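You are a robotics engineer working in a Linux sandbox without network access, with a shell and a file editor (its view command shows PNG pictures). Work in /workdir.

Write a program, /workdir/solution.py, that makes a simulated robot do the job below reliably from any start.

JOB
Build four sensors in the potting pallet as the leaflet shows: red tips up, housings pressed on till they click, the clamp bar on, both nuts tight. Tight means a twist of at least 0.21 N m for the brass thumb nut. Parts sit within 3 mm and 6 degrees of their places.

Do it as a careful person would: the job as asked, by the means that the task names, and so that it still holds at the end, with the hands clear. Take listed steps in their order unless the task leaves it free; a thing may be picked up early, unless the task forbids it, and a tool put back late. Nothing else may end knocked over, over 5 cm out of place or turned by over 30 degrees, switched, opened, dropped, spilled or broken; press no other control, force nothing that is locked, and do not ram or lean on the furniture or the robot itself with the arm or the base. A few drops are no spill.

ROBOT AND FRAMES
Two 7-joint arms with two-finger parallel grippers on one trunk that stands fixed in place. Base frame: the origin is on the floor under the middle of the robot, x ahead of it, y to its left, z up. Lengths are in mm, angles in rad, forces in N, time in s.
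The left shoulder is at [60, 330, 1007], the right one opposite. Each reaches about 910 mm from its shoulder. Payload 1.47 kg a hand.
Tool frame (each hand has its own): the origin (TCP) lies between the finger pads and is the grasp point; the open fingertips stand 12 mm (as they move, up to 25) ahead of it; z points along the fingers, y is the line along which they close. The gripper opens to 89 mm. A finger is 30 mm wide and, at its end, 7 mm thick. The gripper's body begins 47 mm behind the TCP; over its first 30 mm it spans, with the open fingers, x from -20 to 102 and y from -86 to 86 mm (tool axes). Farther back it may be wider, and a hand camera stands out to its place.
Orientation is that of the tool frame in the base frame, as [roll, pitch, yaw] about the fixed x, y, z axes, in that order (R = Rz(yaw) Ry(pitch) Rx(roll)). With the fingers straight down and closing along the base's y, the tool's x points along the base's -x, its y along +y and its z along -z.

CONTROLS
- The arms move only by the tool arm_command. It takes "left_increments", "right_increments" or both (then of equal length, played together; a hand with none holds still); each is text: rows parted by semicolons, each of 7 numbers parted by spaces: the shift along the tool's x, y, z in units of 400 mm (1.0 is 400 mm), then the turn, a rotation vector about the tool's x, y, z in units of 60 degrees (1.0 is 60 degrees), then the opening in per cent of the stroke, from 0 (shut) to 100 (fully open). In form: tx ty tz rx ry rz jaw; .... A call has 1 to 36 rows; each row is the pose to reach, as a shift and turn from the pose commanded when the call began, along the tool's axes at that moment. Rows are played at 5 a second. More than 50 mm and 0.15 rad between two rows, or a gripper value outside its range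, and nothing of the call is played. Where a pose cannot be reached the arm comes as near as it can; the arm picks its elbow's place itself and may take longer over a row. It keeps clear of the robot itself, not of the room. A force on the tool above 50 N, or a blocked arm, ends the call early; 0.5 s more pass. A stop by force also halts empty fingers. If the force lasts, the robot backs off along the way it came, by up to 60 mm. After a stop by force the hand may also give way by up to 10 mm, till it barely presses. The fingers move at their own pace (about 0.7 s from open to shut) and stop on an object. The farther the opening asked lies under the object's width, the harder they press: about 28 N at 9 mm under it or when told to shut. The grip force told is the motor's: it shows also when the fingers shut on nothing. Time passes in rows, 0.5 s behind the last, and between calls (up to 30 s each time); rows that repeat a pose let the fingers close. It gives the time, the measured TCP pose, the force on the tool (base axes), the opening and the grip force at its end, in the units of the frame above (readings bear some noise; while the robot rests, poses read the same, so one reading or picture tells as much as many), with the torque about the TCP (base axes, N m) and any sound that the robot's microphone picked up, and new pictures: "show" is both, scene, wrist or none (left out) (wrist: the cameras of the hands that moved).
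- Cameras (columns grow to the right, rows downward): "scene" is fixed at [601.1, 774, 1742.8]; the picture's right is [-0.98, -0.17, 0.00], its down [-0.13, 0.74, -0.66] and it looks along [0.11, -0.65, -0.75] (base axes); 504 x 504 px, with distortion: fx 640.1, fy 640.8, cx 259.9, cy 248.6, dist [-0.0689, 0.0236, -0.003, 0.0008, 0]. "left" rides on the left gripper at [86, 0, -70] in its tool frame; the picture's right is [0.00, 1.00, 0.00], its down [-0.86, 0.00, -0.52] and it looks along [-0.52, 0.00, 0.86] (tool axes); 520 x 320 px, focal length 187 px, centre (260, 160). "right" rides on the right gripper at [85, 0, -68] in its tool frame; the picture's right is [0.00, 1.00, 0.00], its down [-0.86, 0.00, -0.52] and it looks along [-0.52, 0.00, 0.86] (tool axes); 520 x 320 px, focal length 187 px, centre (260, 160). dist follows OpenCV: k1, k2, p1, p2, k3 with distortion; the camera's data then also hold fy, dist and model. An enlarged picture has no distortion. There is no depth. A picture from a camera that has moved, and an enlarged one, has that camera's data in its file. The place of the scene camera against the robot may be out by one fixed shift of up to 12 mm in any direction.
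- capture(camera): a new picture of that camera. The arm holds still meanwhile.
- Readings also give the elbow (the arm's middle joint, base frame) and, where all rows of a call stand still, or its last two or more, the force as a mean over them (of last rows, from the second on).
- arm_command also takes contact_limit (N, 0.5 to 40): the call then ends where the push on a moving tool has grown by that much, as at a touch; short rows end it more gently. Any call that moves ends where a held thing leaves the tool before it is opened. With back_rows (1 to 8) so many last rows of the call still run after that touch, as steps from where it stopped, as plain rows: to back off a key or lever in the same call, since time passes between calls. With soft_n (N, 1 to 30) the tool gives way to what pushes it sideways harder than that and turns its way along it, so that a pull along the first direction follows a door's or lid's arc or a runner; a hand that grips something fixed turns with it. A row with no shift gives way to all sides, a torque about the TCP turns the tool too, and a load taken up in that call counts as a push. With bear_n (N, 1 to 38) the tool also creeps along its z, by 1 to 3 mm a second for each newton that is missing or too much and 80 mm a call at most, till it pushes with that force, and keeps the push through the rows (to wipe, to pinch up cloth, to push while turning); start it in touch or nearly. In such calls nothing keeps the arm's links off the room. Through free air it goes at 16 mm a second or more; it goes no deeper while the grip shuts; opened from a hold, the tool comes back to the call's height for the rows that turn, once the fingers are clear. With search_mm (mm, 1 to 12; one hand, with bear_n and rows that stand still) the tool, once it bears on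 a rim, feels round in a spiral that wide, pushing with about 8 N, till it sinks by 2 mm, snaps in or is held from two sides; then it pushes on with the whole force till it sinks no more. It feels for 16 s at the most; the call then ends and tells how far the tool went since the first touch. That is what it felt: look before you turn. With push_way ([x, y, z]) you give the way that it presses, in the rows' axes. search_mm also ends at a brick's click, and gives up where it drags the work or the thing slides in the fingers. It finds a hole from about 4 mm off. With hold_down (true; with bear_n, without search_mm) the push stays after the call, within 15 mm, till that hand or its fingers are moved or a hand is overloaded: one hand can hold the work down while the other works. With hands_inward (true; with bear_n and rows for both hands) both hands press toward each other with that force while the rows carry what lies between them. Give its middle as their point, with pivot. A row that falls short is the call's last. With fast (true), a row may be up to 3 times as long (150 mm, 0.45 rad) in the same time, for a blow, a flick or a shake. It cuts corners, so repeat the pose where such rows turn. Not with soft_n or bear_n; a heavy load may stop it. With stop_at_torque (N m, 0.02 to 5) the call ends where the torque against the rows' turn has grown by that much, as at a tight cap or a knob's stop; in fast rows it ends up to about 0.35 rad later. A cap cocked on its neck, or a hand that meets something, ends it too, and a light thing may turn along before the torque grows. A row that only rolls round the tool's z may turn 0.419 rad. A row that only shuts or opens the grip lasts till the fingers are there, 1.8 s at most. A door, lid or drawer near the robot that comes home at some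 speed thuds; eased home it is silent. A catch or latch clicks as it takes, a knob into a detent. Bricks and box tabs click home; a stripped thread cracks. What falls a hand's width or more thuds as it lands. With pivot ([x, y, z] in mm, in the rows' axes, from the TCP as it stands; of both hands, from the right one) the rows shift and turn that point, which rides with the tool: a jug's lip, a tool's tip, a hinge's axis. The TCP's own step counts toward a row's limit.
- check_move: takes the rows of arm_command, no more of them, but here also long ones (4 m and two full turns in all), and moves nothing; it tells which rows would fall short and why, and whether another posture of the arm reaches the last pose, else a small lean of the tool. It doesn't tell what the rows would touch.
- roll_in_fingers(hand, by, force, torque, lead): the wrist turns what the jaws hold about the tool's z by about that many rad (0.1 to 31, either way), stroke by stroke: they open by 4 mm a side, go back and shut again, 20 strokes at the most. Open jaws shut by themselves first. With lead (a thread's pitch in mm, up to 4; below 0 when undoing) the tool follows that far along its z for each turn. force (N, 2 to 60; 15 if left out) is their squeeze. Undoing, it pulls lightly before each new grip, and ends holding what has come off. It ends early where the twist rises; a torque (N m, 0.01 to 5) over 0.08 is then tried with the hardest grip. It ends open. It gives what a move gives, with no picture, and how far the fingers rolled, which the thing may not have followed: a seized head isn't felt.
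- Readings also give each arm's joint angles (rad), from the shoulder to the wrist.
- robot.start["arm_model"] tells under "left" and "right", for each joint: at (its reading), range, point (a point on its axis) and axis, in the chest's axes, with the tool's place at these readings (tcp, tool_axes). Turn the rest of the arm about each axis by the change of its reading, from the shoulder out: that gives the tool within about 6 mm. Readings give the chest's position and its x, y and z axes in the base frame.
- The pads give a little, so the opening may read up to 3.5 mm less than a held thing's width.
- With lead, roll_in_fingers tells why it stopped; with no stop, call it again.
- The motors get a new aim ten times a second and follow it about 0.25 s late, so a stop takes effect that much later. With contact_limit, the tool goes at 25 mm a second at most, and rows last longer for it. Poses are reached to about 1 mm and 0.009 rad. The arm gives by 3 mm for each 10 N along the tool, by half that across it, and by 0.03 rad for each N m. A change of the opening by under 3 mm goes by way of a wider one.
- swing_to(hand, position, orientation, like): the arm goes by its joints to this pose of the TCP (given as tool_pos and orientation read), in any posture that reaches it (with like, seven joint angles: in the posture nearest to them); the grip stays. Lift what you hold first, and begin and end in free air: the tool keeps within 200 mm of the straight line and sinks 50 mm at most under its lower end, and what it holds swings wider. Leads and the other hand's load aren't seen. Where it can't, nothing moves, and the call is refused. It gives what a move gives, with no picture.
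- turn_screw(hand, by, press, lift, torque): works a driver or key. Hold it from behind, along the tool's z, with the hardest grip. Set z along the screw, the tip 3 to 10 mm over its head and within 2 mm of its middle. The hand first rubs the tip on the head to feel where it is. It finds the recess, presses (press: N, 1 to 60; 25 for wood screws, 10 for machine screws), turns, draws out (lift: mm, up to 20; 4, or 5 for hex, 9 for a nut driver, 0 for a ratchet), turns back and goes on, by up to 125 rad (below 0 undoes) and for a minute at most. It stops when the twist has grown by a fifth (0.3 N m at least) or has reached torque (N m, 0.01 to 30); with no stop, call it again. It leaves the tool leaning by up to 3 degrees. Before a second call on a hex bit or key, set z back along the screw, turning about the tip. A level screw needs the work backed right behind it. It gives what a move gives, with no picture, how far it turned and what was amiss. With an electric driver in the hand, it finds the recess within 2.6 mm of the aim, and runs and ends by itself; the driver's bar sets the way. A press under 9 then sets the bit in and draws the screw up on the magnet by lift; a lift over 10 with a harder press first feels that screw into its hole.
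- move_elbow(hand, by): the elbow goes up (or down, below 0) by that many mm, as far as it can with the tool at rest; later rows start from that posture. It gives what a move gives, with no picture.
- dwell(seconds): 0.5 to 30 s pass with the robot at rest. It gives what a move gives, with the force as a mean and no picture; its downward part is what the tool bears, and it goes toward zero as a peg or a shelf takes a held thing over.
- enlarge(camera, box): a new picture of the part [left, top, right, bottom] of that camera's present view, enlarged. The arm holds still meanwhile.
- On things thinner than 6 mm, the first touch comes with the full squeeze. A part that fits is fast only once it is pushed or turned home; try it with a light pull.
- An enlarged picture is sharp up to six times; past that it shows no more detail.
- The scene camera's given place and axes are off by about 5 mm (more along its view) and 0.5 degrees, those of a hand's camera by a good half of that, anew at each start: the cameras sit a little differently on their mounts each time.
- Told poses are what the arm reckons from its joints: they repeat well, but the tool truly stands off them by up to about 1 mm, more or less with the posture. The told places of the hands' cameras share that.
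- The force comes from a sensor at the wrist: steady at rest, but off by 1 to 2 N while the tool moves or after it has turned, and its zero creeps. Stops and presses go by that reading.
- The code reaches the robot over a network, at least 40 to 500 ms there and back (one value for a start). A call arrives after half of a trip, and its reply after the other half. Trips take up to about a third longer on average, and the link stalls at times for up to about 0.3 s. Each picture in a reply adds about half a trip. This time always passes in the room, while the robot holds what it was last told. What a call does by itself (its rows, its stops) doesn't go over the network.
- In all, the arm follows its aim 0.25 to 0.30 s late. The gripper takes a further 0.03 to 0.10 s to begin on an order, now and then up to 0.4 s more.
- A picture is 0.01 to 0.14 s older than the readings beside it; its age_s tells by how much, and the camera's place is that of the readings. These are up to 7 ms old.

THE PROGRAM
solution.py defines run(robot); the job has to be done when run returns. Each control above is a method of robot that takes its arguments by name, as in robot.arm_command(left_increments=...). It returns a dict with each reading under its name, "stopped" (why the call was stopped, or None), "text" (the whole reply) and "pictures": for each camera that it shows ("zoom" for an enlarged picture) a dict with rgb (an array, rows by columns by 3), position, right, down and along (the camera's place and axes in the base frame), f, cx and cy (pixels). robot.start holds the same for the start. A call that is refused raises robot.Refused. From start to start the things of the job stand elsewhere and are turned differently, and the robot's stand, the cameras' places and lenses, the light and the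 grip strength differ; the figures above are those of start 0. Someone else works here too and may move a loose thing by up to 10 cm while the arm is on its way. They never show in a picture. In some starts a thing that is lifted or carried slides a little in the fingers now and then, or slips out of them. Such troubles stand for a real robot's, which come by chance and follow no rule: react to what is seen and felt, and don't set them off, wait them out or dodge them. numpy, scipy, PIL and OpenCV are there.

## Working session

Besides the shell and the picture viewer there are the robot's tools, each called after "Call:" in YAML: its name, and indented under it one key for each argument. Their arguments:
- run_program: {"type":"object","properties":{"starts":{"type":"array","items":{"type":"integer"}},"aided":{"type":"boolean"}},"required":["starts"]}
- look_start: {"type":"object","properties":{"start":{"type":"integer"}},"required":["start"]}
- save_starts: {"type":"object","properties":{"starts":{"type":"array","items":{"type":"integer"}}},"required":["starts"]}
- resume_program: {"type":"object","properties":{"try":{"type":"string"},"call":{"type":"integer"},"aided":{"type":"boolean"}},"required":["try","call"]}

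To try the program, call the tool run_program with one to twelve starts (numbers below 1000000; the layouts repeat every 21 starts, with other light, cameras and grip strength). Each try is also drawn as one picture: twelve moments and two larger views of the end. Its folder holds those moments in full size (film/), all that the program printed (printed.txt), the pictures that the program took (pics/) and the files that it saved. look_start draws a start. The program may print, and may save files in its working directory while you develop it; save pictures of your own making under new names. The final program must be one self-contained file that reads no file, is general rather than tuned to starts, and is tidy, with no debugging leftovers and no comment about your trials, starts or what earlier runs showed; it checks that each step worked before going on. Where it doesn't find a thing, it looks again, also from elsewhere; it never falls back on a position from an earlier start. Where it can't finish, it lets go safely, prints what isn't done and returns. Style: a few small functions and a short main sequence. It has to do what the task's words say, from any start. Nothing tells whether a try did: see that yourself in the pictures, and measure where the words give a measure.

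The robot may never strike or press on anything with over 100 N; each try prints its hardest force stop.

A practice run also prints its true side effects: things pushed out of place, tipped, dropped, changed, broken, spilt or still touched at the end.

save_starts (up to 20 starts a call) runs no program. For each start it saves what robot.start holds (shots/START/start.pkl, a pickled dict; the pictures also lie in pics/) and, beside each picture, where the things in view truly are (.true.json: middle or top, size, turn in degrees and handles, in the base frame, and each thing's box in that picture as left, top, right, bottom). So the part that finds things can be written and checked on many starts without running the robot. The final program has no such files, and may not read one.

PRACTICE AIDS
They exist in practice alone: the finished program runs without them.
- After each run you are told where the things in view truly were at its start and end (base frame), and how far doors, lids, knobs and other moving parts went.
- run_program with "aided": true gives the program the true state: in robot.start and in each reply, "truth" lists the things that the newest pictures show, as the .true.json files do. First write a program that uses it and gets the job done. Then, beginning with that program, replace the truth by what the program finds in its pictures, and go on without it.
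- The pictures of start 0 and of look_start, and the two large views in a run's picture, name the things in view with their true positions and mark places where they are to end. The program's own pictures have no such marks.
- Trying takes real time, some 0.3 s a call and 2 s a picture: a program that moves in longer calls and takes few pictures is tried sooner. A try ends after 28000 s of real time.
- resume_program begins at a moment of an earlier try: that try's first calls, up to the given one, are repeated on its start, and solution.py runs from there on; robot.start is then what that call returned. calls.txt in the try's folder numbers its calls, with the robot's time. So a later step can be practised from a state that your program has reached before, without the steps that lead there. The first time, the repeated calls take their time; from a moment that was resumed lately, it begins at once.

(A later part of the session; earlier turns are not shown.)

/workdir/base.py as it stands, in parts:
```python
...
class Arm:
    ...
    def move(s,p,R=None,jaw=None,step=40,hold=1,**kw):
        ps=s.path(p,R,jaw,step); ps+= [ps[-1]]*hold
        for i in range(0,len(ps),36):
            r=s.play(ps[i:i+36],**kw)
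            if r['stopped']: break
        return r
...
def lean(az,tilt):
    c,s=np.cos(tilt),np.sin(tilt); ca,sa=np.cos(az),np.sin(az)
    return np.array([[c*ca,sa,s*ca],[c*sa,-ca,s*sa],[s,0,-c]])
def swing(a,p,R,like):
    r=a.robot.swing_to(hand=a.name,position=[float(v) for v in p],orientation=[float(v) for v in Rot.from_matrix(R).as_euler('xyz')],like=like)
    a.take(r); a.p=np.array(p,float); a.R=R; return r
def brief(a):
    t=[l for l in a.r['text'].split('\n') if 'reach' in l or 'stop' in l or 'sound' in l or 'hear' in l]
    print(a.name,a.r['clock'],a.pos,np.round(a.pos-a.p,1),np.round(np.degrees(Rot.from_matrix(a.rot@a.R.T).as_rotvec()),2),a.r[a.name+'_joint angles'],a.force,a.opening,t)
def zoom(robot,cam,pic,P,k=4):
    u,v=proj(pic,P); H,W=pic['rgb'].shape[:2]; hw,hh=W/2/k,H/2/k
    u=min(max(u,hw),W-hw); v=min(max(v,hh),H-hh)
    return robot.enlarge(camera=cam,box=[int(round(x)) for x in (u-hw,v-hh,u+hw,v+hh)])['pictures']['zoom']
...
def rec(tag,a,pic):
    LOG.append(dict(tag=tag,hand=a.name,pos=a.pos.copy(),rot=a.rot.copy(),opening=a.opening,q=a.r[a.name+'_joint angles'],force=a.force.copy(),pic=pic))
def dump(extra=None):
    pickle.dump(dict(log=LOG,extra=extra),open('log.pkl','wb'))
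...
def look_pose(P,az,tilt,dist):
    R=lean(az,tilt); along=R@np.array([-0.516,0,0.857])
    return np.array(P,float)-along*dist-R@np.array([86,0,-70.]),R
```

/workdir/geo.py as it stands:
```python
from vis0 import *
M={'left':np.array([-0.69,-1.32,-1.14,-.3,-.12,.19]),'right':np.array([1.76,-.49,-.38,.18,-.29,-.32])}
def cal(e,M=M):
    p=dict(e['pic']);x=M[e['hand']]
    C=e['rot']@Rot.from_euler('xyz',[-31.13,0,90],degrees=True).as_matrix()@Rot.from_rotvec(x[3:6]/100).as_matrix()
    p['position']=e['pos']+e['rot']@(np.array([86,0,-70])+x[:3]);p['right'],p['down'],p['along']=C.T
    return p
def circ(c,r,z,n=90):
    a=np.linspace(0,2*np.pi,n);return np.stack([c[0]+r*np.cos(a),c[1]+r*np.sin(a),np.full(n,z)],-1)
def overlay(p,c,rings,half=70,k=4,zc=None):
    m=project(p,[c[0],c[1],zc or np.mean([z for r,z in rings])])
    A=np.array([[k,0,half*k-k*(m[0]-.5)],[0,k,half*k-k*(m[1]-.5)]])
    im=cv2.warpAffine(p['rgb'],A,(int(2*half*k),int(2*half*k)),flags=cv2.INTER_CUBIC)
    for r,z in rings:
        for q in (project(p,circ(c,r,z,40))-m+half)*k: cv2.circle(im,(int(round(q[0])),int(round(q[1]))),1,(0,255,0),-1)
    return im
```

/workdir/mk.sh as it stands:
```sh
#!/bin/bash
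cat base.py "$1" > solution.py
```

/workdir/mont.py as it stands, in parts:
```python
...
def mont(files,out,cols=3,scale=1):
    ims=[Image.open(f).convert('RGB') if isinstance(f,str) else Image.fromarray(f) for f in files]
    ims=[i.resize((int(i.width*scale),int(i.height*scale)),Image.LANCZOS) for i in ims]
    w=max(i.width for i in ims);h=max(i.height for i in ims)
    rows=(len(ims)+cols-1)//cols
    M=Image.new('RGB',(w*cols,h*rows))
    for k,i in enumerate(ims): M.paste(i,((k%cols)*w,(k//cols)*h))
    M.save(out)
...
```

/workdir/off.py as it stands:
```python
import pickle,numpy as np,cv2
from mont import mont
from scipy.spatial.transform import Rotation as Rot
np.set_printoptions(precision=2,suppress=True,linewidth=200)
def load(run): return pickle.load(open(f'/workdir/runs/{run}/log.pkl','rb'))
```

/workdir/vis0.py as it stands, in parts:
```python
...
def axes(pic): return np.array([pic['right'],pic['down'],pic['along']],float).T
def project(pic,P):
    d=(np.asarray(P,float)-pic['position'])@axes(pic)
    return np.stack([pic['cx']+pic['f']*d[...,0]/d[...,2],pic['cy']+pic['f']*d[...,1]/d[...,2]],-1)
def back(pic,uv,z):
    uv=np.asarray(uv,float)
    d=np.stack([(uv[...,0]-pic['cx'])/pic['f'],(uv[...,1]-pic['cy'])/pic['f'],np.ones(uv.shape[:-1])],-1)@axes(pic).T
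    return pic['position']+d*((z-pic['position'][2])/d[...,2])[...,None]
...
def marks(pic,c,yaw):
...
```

View /tmp/m.png

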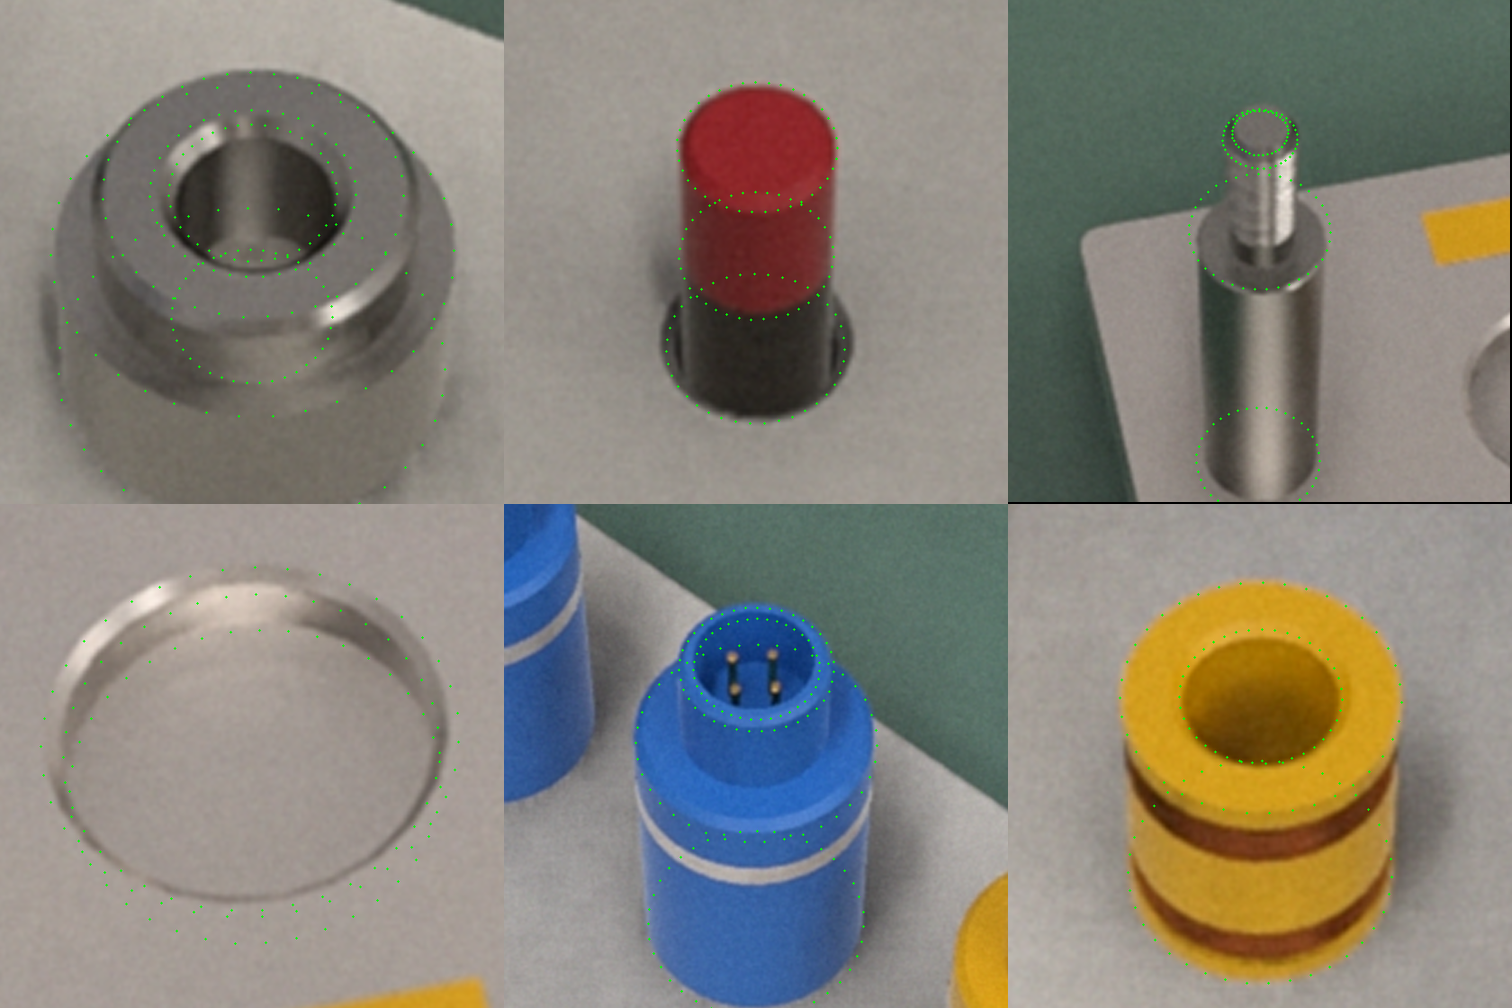

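```bash
cd /workdir
python3 - <<'E'
from vis0 import *
from base import look_pose,D as rad
for run in('004_start0','004_start1','004_start4'):
    D=load(run);t=D['extra'][0];c=np.array(t['centre']);c[2]=760;yaw=np.radians(t['yaw']+180)
    u=np.array([np.cos(yaw),np.sin(yaw),0]);v=np.array([-u[1],u[0],0])
    for hand,s in(('left',1),('right',-1)):
        obs=[];V=iter(((-25,25,230),(15,35,220),(-70,35,220),(-25,60,230),(-25,25,330),(-60,15,200)))
        for e in D['log']:
            if e['tag']=='marks' and e['hand']==hand:
                az,ti,d=next(V);e['cmd']=look_pose([c[0],c[1],758],rad(az*s),rad(ti),d)
                for p,*_ in marks(e['pic'],c,yaw):
                    a,b=(p-c)@u,(p-c)@v
                    obs.append((e,project(e['pic'],p),np.floor(a/44)+.5,np.sign(b)))
        o=[]
        for mode in('cam','tool','cmd','avg'):
          def cam(e,x):
            p=dict(e['pic']);N=Rot.from_euler('xyz',[-31.13,0,90],degrees=True).as_matrix()
            if mode=='cam': C=axes(p);pos=p['position']
            elif mode=='tool': C=e['rot']@N;pos=e['pos']+e['rot']@[86,0,-70]
            elif mode=='cmd': C=e['cmd'][1]@N;pos=e['cmd'][0]+e['cmd'][1]@[86,0,-70]
            else: C=Rot.from_matrix([axes(p),e['rot']@N]).mean().as_matrix();pos=(p['position']+e['pos']+e['rot']@[86,0,-70])/2
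            p['position']=pos+e['rot']@x[:3];p['right'],p['down'],p['along']=(C@Rot.from_rotvec(x[3:6]/100).as_matrix()).T
            return p
          def res(x):
            y=yaw+x[9]/100;u=np.array([np.cos(y),np.sin(y),0]);v=np.array([-u[1],u[0],0])
            return np.concatenate([(back(cam(e,x),uv,c[2]+x[8])-(c+x[6:9]+u*i*44+v*j*28))[:2] for e,uv,i,j in obs])
          r=least_squares(res,np.zeros(10));o.append('%s %.3f %s'%(mode,r.fun.std(),r.x[[0,1,2,8]].round(1)))
        print(run,hand,*o)
E
```

```text
004_start0 left cam 0.149 [-0.2 -2.2 -2.4  0.5] tool 0.171 [-0.2 -1.5 -2.8  0.2] cmd 0.337 [-0.9 -1.3 -2.7 -0.2] avg 0.153 [-0.2 -1.9 -2.6  0.4]
004_start0 right cam 0.190 [ 4.2  1.1 -9.7 -1.2] tool 0.136 [ 3.5  0.9 -7.2 -0.5] cmd 0.284 [ 3.8  1.3 -7.8 -0.2] avg 0.156 [ 3.8  0.9 -8.5 -0.8]
004_start1 left cam 0.127 [ 0.1 -1.6 -1.8  0.7] tool 0.134 [-0.3 -1.3 -1.7 -0.3] cmd 0.162 [-0.8 -1.1 -1.9 -0.5] avg 0.113 [-0.1 -1.5 -1.8  0.2]
004_start1 right cam 0.103 [ 1.3 -1.  -0.  -0.5] tool 0.092 [ 1.7 -0.5 -0.3  0.3] cmd 0.230 [ 0.6 -1.6 -0.9  0.1] avg 0.083 [ 1.5 -0.8 -0.1 -0.1]
004_start4 left cam 0.129 [-3.6  3.  -1.8  1. ] tool 0.131 [-2.4  2.1 -1.3  0.3] cmd 0.228 [-3.1  2.5 -1.2  0.4] avg 0.114 [-3.   2.6 -1.5  0.7]
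004_start4 right cam 0.146 [ 1.5 -2.   1.5  0.1] tool 0.129 [ 2.1 -1.   1.7  0.9] cmd 0.226 [ 1.6 -3.7  1.6  0.7] avg 0.126 [ 1.8 -1.5  1.6  0.5]
```

```bash
cd /workdir
cat > e5.py <<'E'
def run(robot):
    L=Arm(robot,'left'); R=Arm(robot,'right'); st=robot.start
    q=[0.2,0.6,0,1.7,0,0.2,0]
    swing(L,[560,330,1000],lean(0,D(45)),q); swing(R,[560,-330,1000],lean(0,D(45)),q); brief(L)
    swing(L,[640,450,900],lean(D(10),D(45)),q); brief(L)
    for t,j in ((45,0),(45,30),(20,0)):
        L.move([640,460,785],lean(D(10),D(t)),jaw=j,hold=4); f0=L.force
        r=L.move([640,460,760],step=1,contact_limit=5); print(t,j,bool(r['stopped']),L.pos,L.force-f0)
        L.move(L.p+[0,0,20])
    L.move([640,450,900]); swing(L,[700,300,900],lean(D(-30),D(45)),q); brief(L)
    L.move([745,80,900],lean(D(15),D(45))); brief(L)
    L.move([745,80,860]); brief(L)
    L.move([820,20,900],lean(D(-10),D(45))); L.move([822,20,776],hold=3); f0=L.force; brief(L)
    for k in range(2):
        r=L.move(L.p+[-16,0,0],step=1,contact_limit=25,hold=3); print(bool(r['stopped']),L.pos,L.force-f0)
        if r['stopped']: break
    L.move(L.p+[5,0,120],show='scene')
    L.move([570,200,900],lean(D(-30),D(45)));brief(L)
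    L.move([570,200,790]);brief(L)
    L.move([570,200,900]);L.move([745,-50,900],lean(D(-15),D(45)));brief(L)
    swing(L,[650,330,900],lean(D(30),D(45)),q); brief(L)
    swing(L,[600,100,1010],lean(D(0),D(10)),q); L.move(L.p,jaw=34,hold=4); brief(L)
    swing(R,[640,-120,960],lean(D(80),D(105)),q); r=R.move(R.p,show='wrist'); brief(R)
    rec('gripL',L,None); rec('grip',R,zoom(robot,'right',r['pictures']['right'],L.pos+[0,0,50],1.6))
    swing(L,[600,100,1010],lean(D(-90),D(10)),q); r=R.move(R.p,show='wrist')
    rec('gripL',L,None); rec('grip',R,zoom(robot,'right',r['pictures']['right'],L.pos+[0,0,50],1.6))
    dump()
E
./mk.sh e5.py
```

```text
(no output)
```

Call:
run_program:
  starts: [1]

```text
start 1: the program ran to its end; ended at 75 s after 34 calls; force stops 0; side effects: none; picture: runs/006_start1/film.png
truly, at the start (base frame, mm): potting pallet middle [753.0, 17.0, 784.0], turned -88.0 degrees; sensor foot middle [782.0, 325.0, 772.0], turned -126.0 degrees; red-tipped core middle [735.0, 359.0, 765.0], turned -126.0 degrees; yellow coil middle [630.0, -221.0, 759.0], turned -121.0 degrees; sensor foot middle [756.0, 290.0, 772.0], turned -126.0 degrees; red-tipped core middle [709.0, 324.0, 765.0], turned -126.0 degrees; blue coil middle [652.0, -183.0, 759.0], turned -121.0 degrees; sensor foot middle [731.0, 254.0, 772.0], turned -126.0 degrees; red-tipped core middle [684.0, 288.0, 765.0], turned -126.0 degrees; blue coil middle [584.0, -296.0, 759.0], turned -121.0 degrees; sensor foot middle [705.0, 218.0, 772.0], turned -126.0 degrees; red-tipped core middle [658.0, 252.0, 765.0], turned -126.0 degrees; yellow coil middle [607.0, -258.0, 759.0], turned -121.0 degrees; clamp bar middle [872.0, -49.0, 756.0], turned -93.0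 degrees; yellow sensor housing middle [634.0, -326.0, 773.0], turned -121.0 degrees; blue sensor housing middle [657.0, -288.0, 773.0], turned -121.0 degrees
truly, at the end (base frame, mm): potting pallet middle [753.0, 17.0, 784.0], turned -88.0 degrees; sensor foot middle [782.0, 325.0, 772.0], turned -126.0 degrees; red-tipped core middle [735.0, 359.0, 765.0], turned -126.0 degrees; yellow coil middle [630.0, -221.0, 759.0], turned -121.0 degrees; sensor foot middle [756.0, 290.0, 772.0], turned -126.0 degrees; red-tipped core middle [709.0, 324.0, 765.0], turned -126.0 degrees; blue coil middle [652.0, -183.0, 759.0], turned -121.0 degrees; sensor foot middle [731.0, 254.0, 772.0], turned -126.0 degrees; red-tipped core middle [684.0, 288.0, 765.0], turned -126.0 degrees; blue coil middle [584.0, -296.0, 759.0], turned -121.0 degrees; sensor foot middle [705.0, 218.0, 772.0], turned -126.0 degrees; red-tipped core middle [658.0, 252.0, 765.0], turned -126.0 degrees; yellow coil middle [607.0, -258.0, 759.0], turned -121.0 degrees; clamp bar middle [872.0, -49.0, 756.0], turned -93.0 degrees; yellow sensor housing middle [634.0, -326.0, 773.0], turned -121.0 degrees; blue sensor housing middle [657.0, -288.0, 773.0], turned -121.0 degrees
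left 3.4 [560.1 330.3 999.9] [ 0.1  0.3 -0.1] [-0.02 -0.03 -0.14] [-0.284, -0.279, 0.367, 2.585, 0.545, 0.042, -0.426] [-0.1  0.1  0. ] 88.9 []
left 8.3 [640.  450.3 899.5] [ 0.   0.3 -0.5] [ 0.24 -0.05 -0.09] [-0.183, 0.26, -0.103, 2.342, -0.37, -0.264, 0.297] [ 0.  -0.1  0.3] 88.9 []
45 0 True [640.  459.7 767.9] [ 0.1 -0.5 -0.1]
45 30 True [640.3 460.2 768.1] [0.4 0.4 0.6]
20 0 True [639.6 459.3 768. ] [ 0.1 -0.4  0.7]
left 35.2 [699.5 299.7 900.2] [-0.5 -0.3  0.2] [-0.03 -0.09  0.  ] [-0.92, 0.616, 0.972, 2.098, -0.023, 0.024, -0.716] [ 0.1 -0.8 -0.2] 0.0 []
left 37.6 [745.4  79.7 900.1] [ 0.4 -0.3  0.1] [ 0.25  0.09 -0.01] [1.203, 0.979, -1.004, 1.607, 0.463, 0.342, 0.567] [ 0.  -0.2 -0.2] 0.0 []
left 38.7 [745.2  80.3 860.1] [0.2 0.3 0.1] [ 0.25  0.09 -0.01] [1.176, 1.037, -0.953, 1.613, 0.482, 0.276, 0.585] [ 0.  -0.1  0. ] 0.0 []
left 42.3 [821.3  19.9 776. ] [-0.7 -0.1  0. ] [0.16 0.05 0.12] [0.693, 1.244, -0.447, 1.1, 0.48, 0.124, 0.072] [ 0.5 -0.2  0.1] 0.0 []
False [806.2  19.8 775.7] [-1.1  0.4  0.3]
False [793.9  21.2 780. ] [7.7 0.2 1.8]
left 55.4 [569.4 199.6 899.8] [-0.6 -0.4 -0.2] [ 0.24 -0.04  0.15] [-1.122, 0.316, 1.293, 2.576, -0.113, -0.248, -0.363] [0.1 0.1 0.3] 0.0 []
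left 56.8 [570.2 200.4 789.5] [ 0.2  0.4 -0.5] [ 0.14 -0.05  0.07] [-0.628, 0.649, 0.817, 2.532, 0.072, -0.564, -0.689] [0.5 0.3 0. ] 0.0 []
left 60.7 [744.8 -50.1 899.6] [-0.2 -0.1 -0.4] [ 0.05 -0.05 -0.18] [0.99, 0.895, -0.592, 1.435, 0.548, 0.195, 0.002] [ 0.1 -0.5 -0.7] 0.0 []
left 62.6 [650.1 330.1 900.2] [0.1 0.1 0.2] [ 0.12 -0.17 -0.07] [1.269, 0.681, -1.159, 2.244, 0.607, 0.033, 0.311] [0.6 0.1 0. ] 0.0 []
left 66.8 [ 600.    99.7 1009.8] [ 0.  -0.3 -0.2] [ 0.09 -0.03 -0.16] [0.552, 0.255, -0.14, 1.646, -0.042, 1.086, 0.433] [-0.1  0.3  0.1] 30.0 []
right 71.0 [ 639.9 -119.6  959.8] [-0.1  0.4 -0.2] [-0.14  0.17  0.15] [-1.037, 1.574, 1.403, 1.876, 0.592, 0.689, -2.183] [-0.4 -0.1 -1.5] 88.9 []
```

```bash
cd /workdir; python3 - <<'E'
from geo import *
L=load('006_start1')['log'];ims=[]
for g,e in (L[:2],L[2:]):
    p=cal(e);im=np.clip(255*(p['rgb']/255.)**.5,0,255).astype(np.uint8);im=cv2.resize(im,None,fx=1.5,fy=1.5,interpolation=cv2.INTER_CUBIC)
    for z in range(-100,31,10):
        for k in range(-60,101,10):
            P=g['pos']+g['rot']@([k,0,z] if not ims else [0,k,z]);u,v=project(p,P)*1.5
            cv2.circle(im,(int(u),int(v)),2 if k==0 or z==0 else 1,(255,0,0) if k%50==0 and z%50==0 else (0,255,0),-1)
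    ims.append(im)
mont(ims,'/tmp/m.png',2,1)
E
cat > e6.py <<'E'
def run(robot):
    L=Arm(robot,'left'); R=Arm(robot,'right'); st=robot.start
    q=[0.2,0.6,0,1.7,0,0.2,0]
    swing(R,[560,-330,1000],lean(0,D(45)),q)
    swing(L,[640,450,900],lean(D(10),D(45)),q)
    L.move([640,460,771],jaw=0,hold=4); f0=L.force
    def show():
        t=L.r['text'].split('\n'); print(L.p,np.round(L.pos-L.p,1),np.round(np.degrees(Rot.from_matrix(L.rot@L.R.T).as_rotvec()),1),np.round(L.force-f0,1),L.r['left_wrist_torque'],[l for l in t if ':' not in l[:22]])
    for k in range(6):
        L.move(L.p+[0,0,-2],step=1,hold=3); show()
    L.move([640,460,900]); L.move([820,20,900],lean(D(-10),D(45)))
    L.move([830,20,850],lean(D(-10),D(38))); L.move([815,20,776],hold=3); f0=L.force
    for k in range(9):
        L.move(L.p+[-4,0,0],step=1,hold=3); show()
        if np.linalg.norm(L.force-f0)>28: break
    L.move(L.p+[20,0,10],step=10);L.move(L.p+[0,0,110])
E
./mk.sh e6.py
```

```text
(no output)
```

View /tmp/m.png

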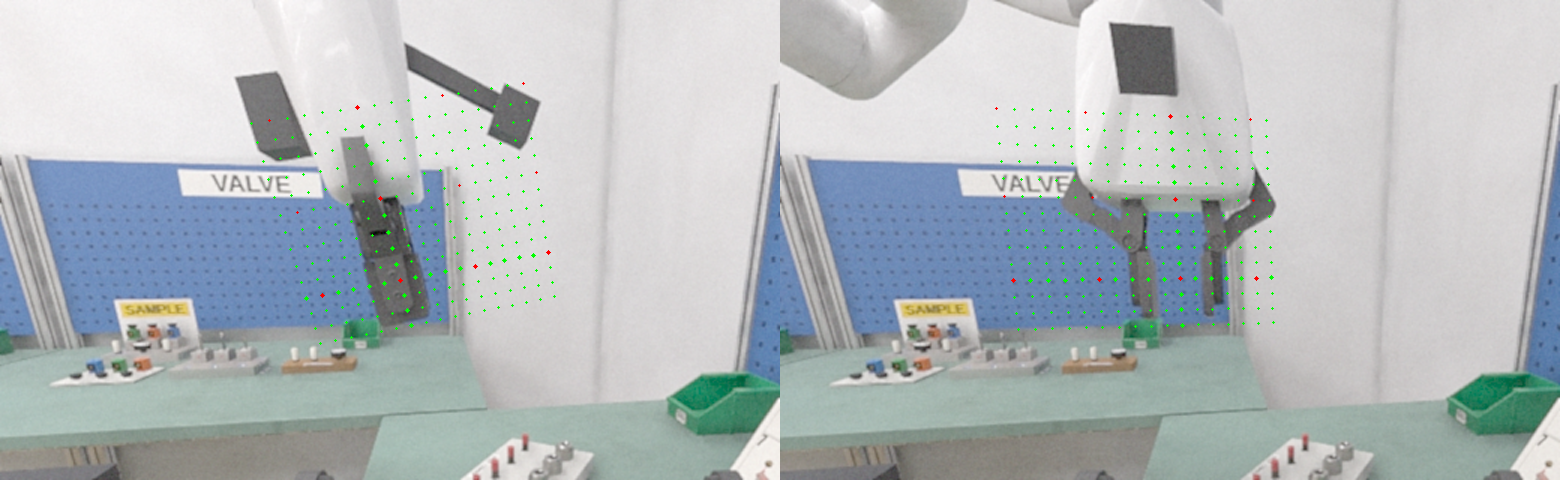

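Call:
run_program:
  starts: [1]

```text
start 1: the program ran to its end; ended at 48 s after 24 calls; force stops 0; side effects: none; picture: runs/007_start1/film.png
truly, at the start (base frame, mm): potting pallet middle [753.0, 17.0, 784.0], turned -88.0 degrees; sensor foot middle [782.0, 325.0, 772.0], turned -126.0 degrees; red-tipped core middle [735.0, 359.0, 765.0], turned -126.0 degrees; yellow coil middle [630.0, -221.0, 759.0], turned -121.0 degrees; sensor foot middle [756.0, 290.0, 772.0], turned -126.0 degrees; red-tipped core middle [709.0, 324.0, 765.0], turned -126.0 degrees; blue coil middle [652.0, -183.0, 759.0], turned -121.0 degrees; sensor foot middle [731.0, 254.0, 772.0], turned -126.0 degrees; red-tipped core middle [684.0, 288.0, 765.0], turned -126.0 degrees; blue coil middle [584.0, -296.0, 759.0], turned -121.0 degrees; sensor foot middle [705.0, 218.0, 772.0], turned -126.0 degrees; red-tipped core middle [658.0, 252.0, 765.0], turned -126.0 degrees; yellow coil middle [607.0, -258.0, 759.0], turned -121.0 degrees; clamp bar middle [872.0, -49.0, 756.0], turned -93.0 degrees; yellow sensor housing middle [634.0, -326.0, 773.0], turned -121.0 degrees; blue sensor housing middle [657.0, -288.0, 773.0], turned -121.0 degrees
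truly, at the end (base frame, mm): potting pallet middle [745.0, 17.0, 784.0], turned -88.0 degrees; sensor foot middle [782.0, 325.0, 772.0], turned -126.0 degrees; red-tipped core middle [735.0, 359.0, 765.0], turned -126.0 degrees; yellow coil middle [630.0, -221.0, 759.0], turned -121.0 degrees; sensor foot middle [756.0, 290.0, 772.0], turned -126.0 degrees; red-tipped core middle [709.0, 324.0, 765.0], turned -126.0 degrees; blue coil middle [652.0, -183.0, 759.0], turned -121.0 degrees; sensor foot middle [731.0, 254.0, 772.0], turned -126.0 degrees; red-tipped core middle [684.0, 288.0, 765.0], turned -126.0 degrees; blue coil middle [584.0, -296.0, 759.0], turned -121.0 degrees; sensor foot middle [705.0, 218.0, 772.0], turned -126.0 degrees; red-tipped core middle [658.0, 252.0, 765.0], turned -126.0 degrees; yellow coil middle [607.0, -258.0, 759.0], turned -121.0 degrees; clamp bar middle [872.0, -49.0, 756.0], turned -93.0 degrees; yellow sensor housing middle [634.0, -326.0, 773.0], turned -121.0 degrees; blue sensor housing middle [657.0, -288.0, 773.0], turned -121.0 degrees
[640. 460. 769.] [0.2 0.1 0. ] [-0.   0.2 -0.1] [0.7 0.  0.3] [-0.09, 0.09, -0.06] ["left joints allow a turn about the tool's z of: [5.236, -5.236]"]
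[640. 460. 767.] [ 0.1 -0.1  0.9] [ 0.   0.1 -0.1] [ 0.4 -0.1  2.6] [-0.08, 0.01, -0.05] ["left joints allow a turn about the tool's z of: [5.236, -5.236]"]
[640. 460. 765.] [ 0.1 -0.1  2.8] [-0.  -0.  -0.1] [-1.4  0.2  6. ] [-0.14, 0.05, -0.12] ["left joints allow a turn about the tool's z of: [5.236, -5.236]"]
[640. 460. 763.] [ 0.  -0.1  4.8] [ 0.  -0.1 -0.1] [-2.9 -0.1  9.2] [-0.16, 0.1, -0.12] ["left joints allow a turn about the tool's z of: [5.236, -5.236]"]
[640. 460. 761.] [ 0.  -0.1  6.8] [ 0.1 -0.2 -0.1] [-3.7 -0.7 10.8] [-0.12, 0.13, -0.07] ["left joints allow a turn about the tool's z of: [5.236, -5.236]"]
[640. 460. 759.] [ 0.  -0.1  8.8] [ 0.1 -0.3 -0.1] [-5.3 -1.  13.8] [-0.12, 0.13, -0.08] ["left joints allow a turn about the tool's z of: [5.236, -5.236]"]
[811.  20. 776.] [-0.2 -0.4  0.2] [ 0.1 -0.2  0. ] [-0.1  0.5  0.2] [-0.13, 0.04, -0.1] ["left joints allow a turn about the tool's z of: [4.014, -3.142]"]
[807.  20. 776.] [-0.1 -0.3  0. ] [ 0.1 -0.2  0. ] [-0.1  0.4  0.2] [-0.12, 0.05, -0.08] ["left joints allow a turn about the tool's z of: [4.014, -3.316]"]
[803.  20. 776.] [0.1 0.2 0.3] [ 0.1 -0.2  0. ] [-0.1  0.4  0. ] [-0.11, 0.02, -0.09] ["left joints allow a turn about the tool's z of: [4.014, -3.316]"]
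[799.  20. 776.] [0.3 0.2 0.5] [ 0.1 -0.3  0. ] [2.6 0.6 1.4] [-0.09, 0.04, -0.07] ["left joints allow a turn about the tool's z of: [4.014, -3.316]"]
[795.  20. 776.] [2.7 0.6 2.4] [ 0.1 -0.6  0.2] [7.4 0.2 1.9] [-0.13, -0.01, -0.06] ["left joints allow a turn about the tool's z of: [4.014, -3.316]"]
[791.  20. 776.] [3.7 0.8 4.2] [ 0.  -0.8  0.1] [7.  0.9 3. ] [-0.08, -0.1, -0.02] ["left joints allow a turn about the tool's z of: [4.014, -3.316]"]
[787.  20. 776.] [5.  1.1 5.8] [-0.  -1.1  0.2] [8.8 0.2 4.8] [-0.06, -0.15, 0.01] ["left joints allow a turn about the tool's z of: [4.014, -3.316]"]
[783.  20. 776.] [5.4 1.3 7.4] [-0.2 -1.3  0.1] [9.3 0.8 4.8] [-0.09, -0.21, -0.01] ["left joints allow a turn about the tool's z of: [4.014, -3.316]"]
[779.  20. 776.] [6.2 1.6 8. ] [-0.1 -1.4  0.2] [10.2  1.3  5.6] [-0.13, -0.25, -0.04] ["left joints allow a turn about the tool's z of: [4.014, -3.316]"]
```

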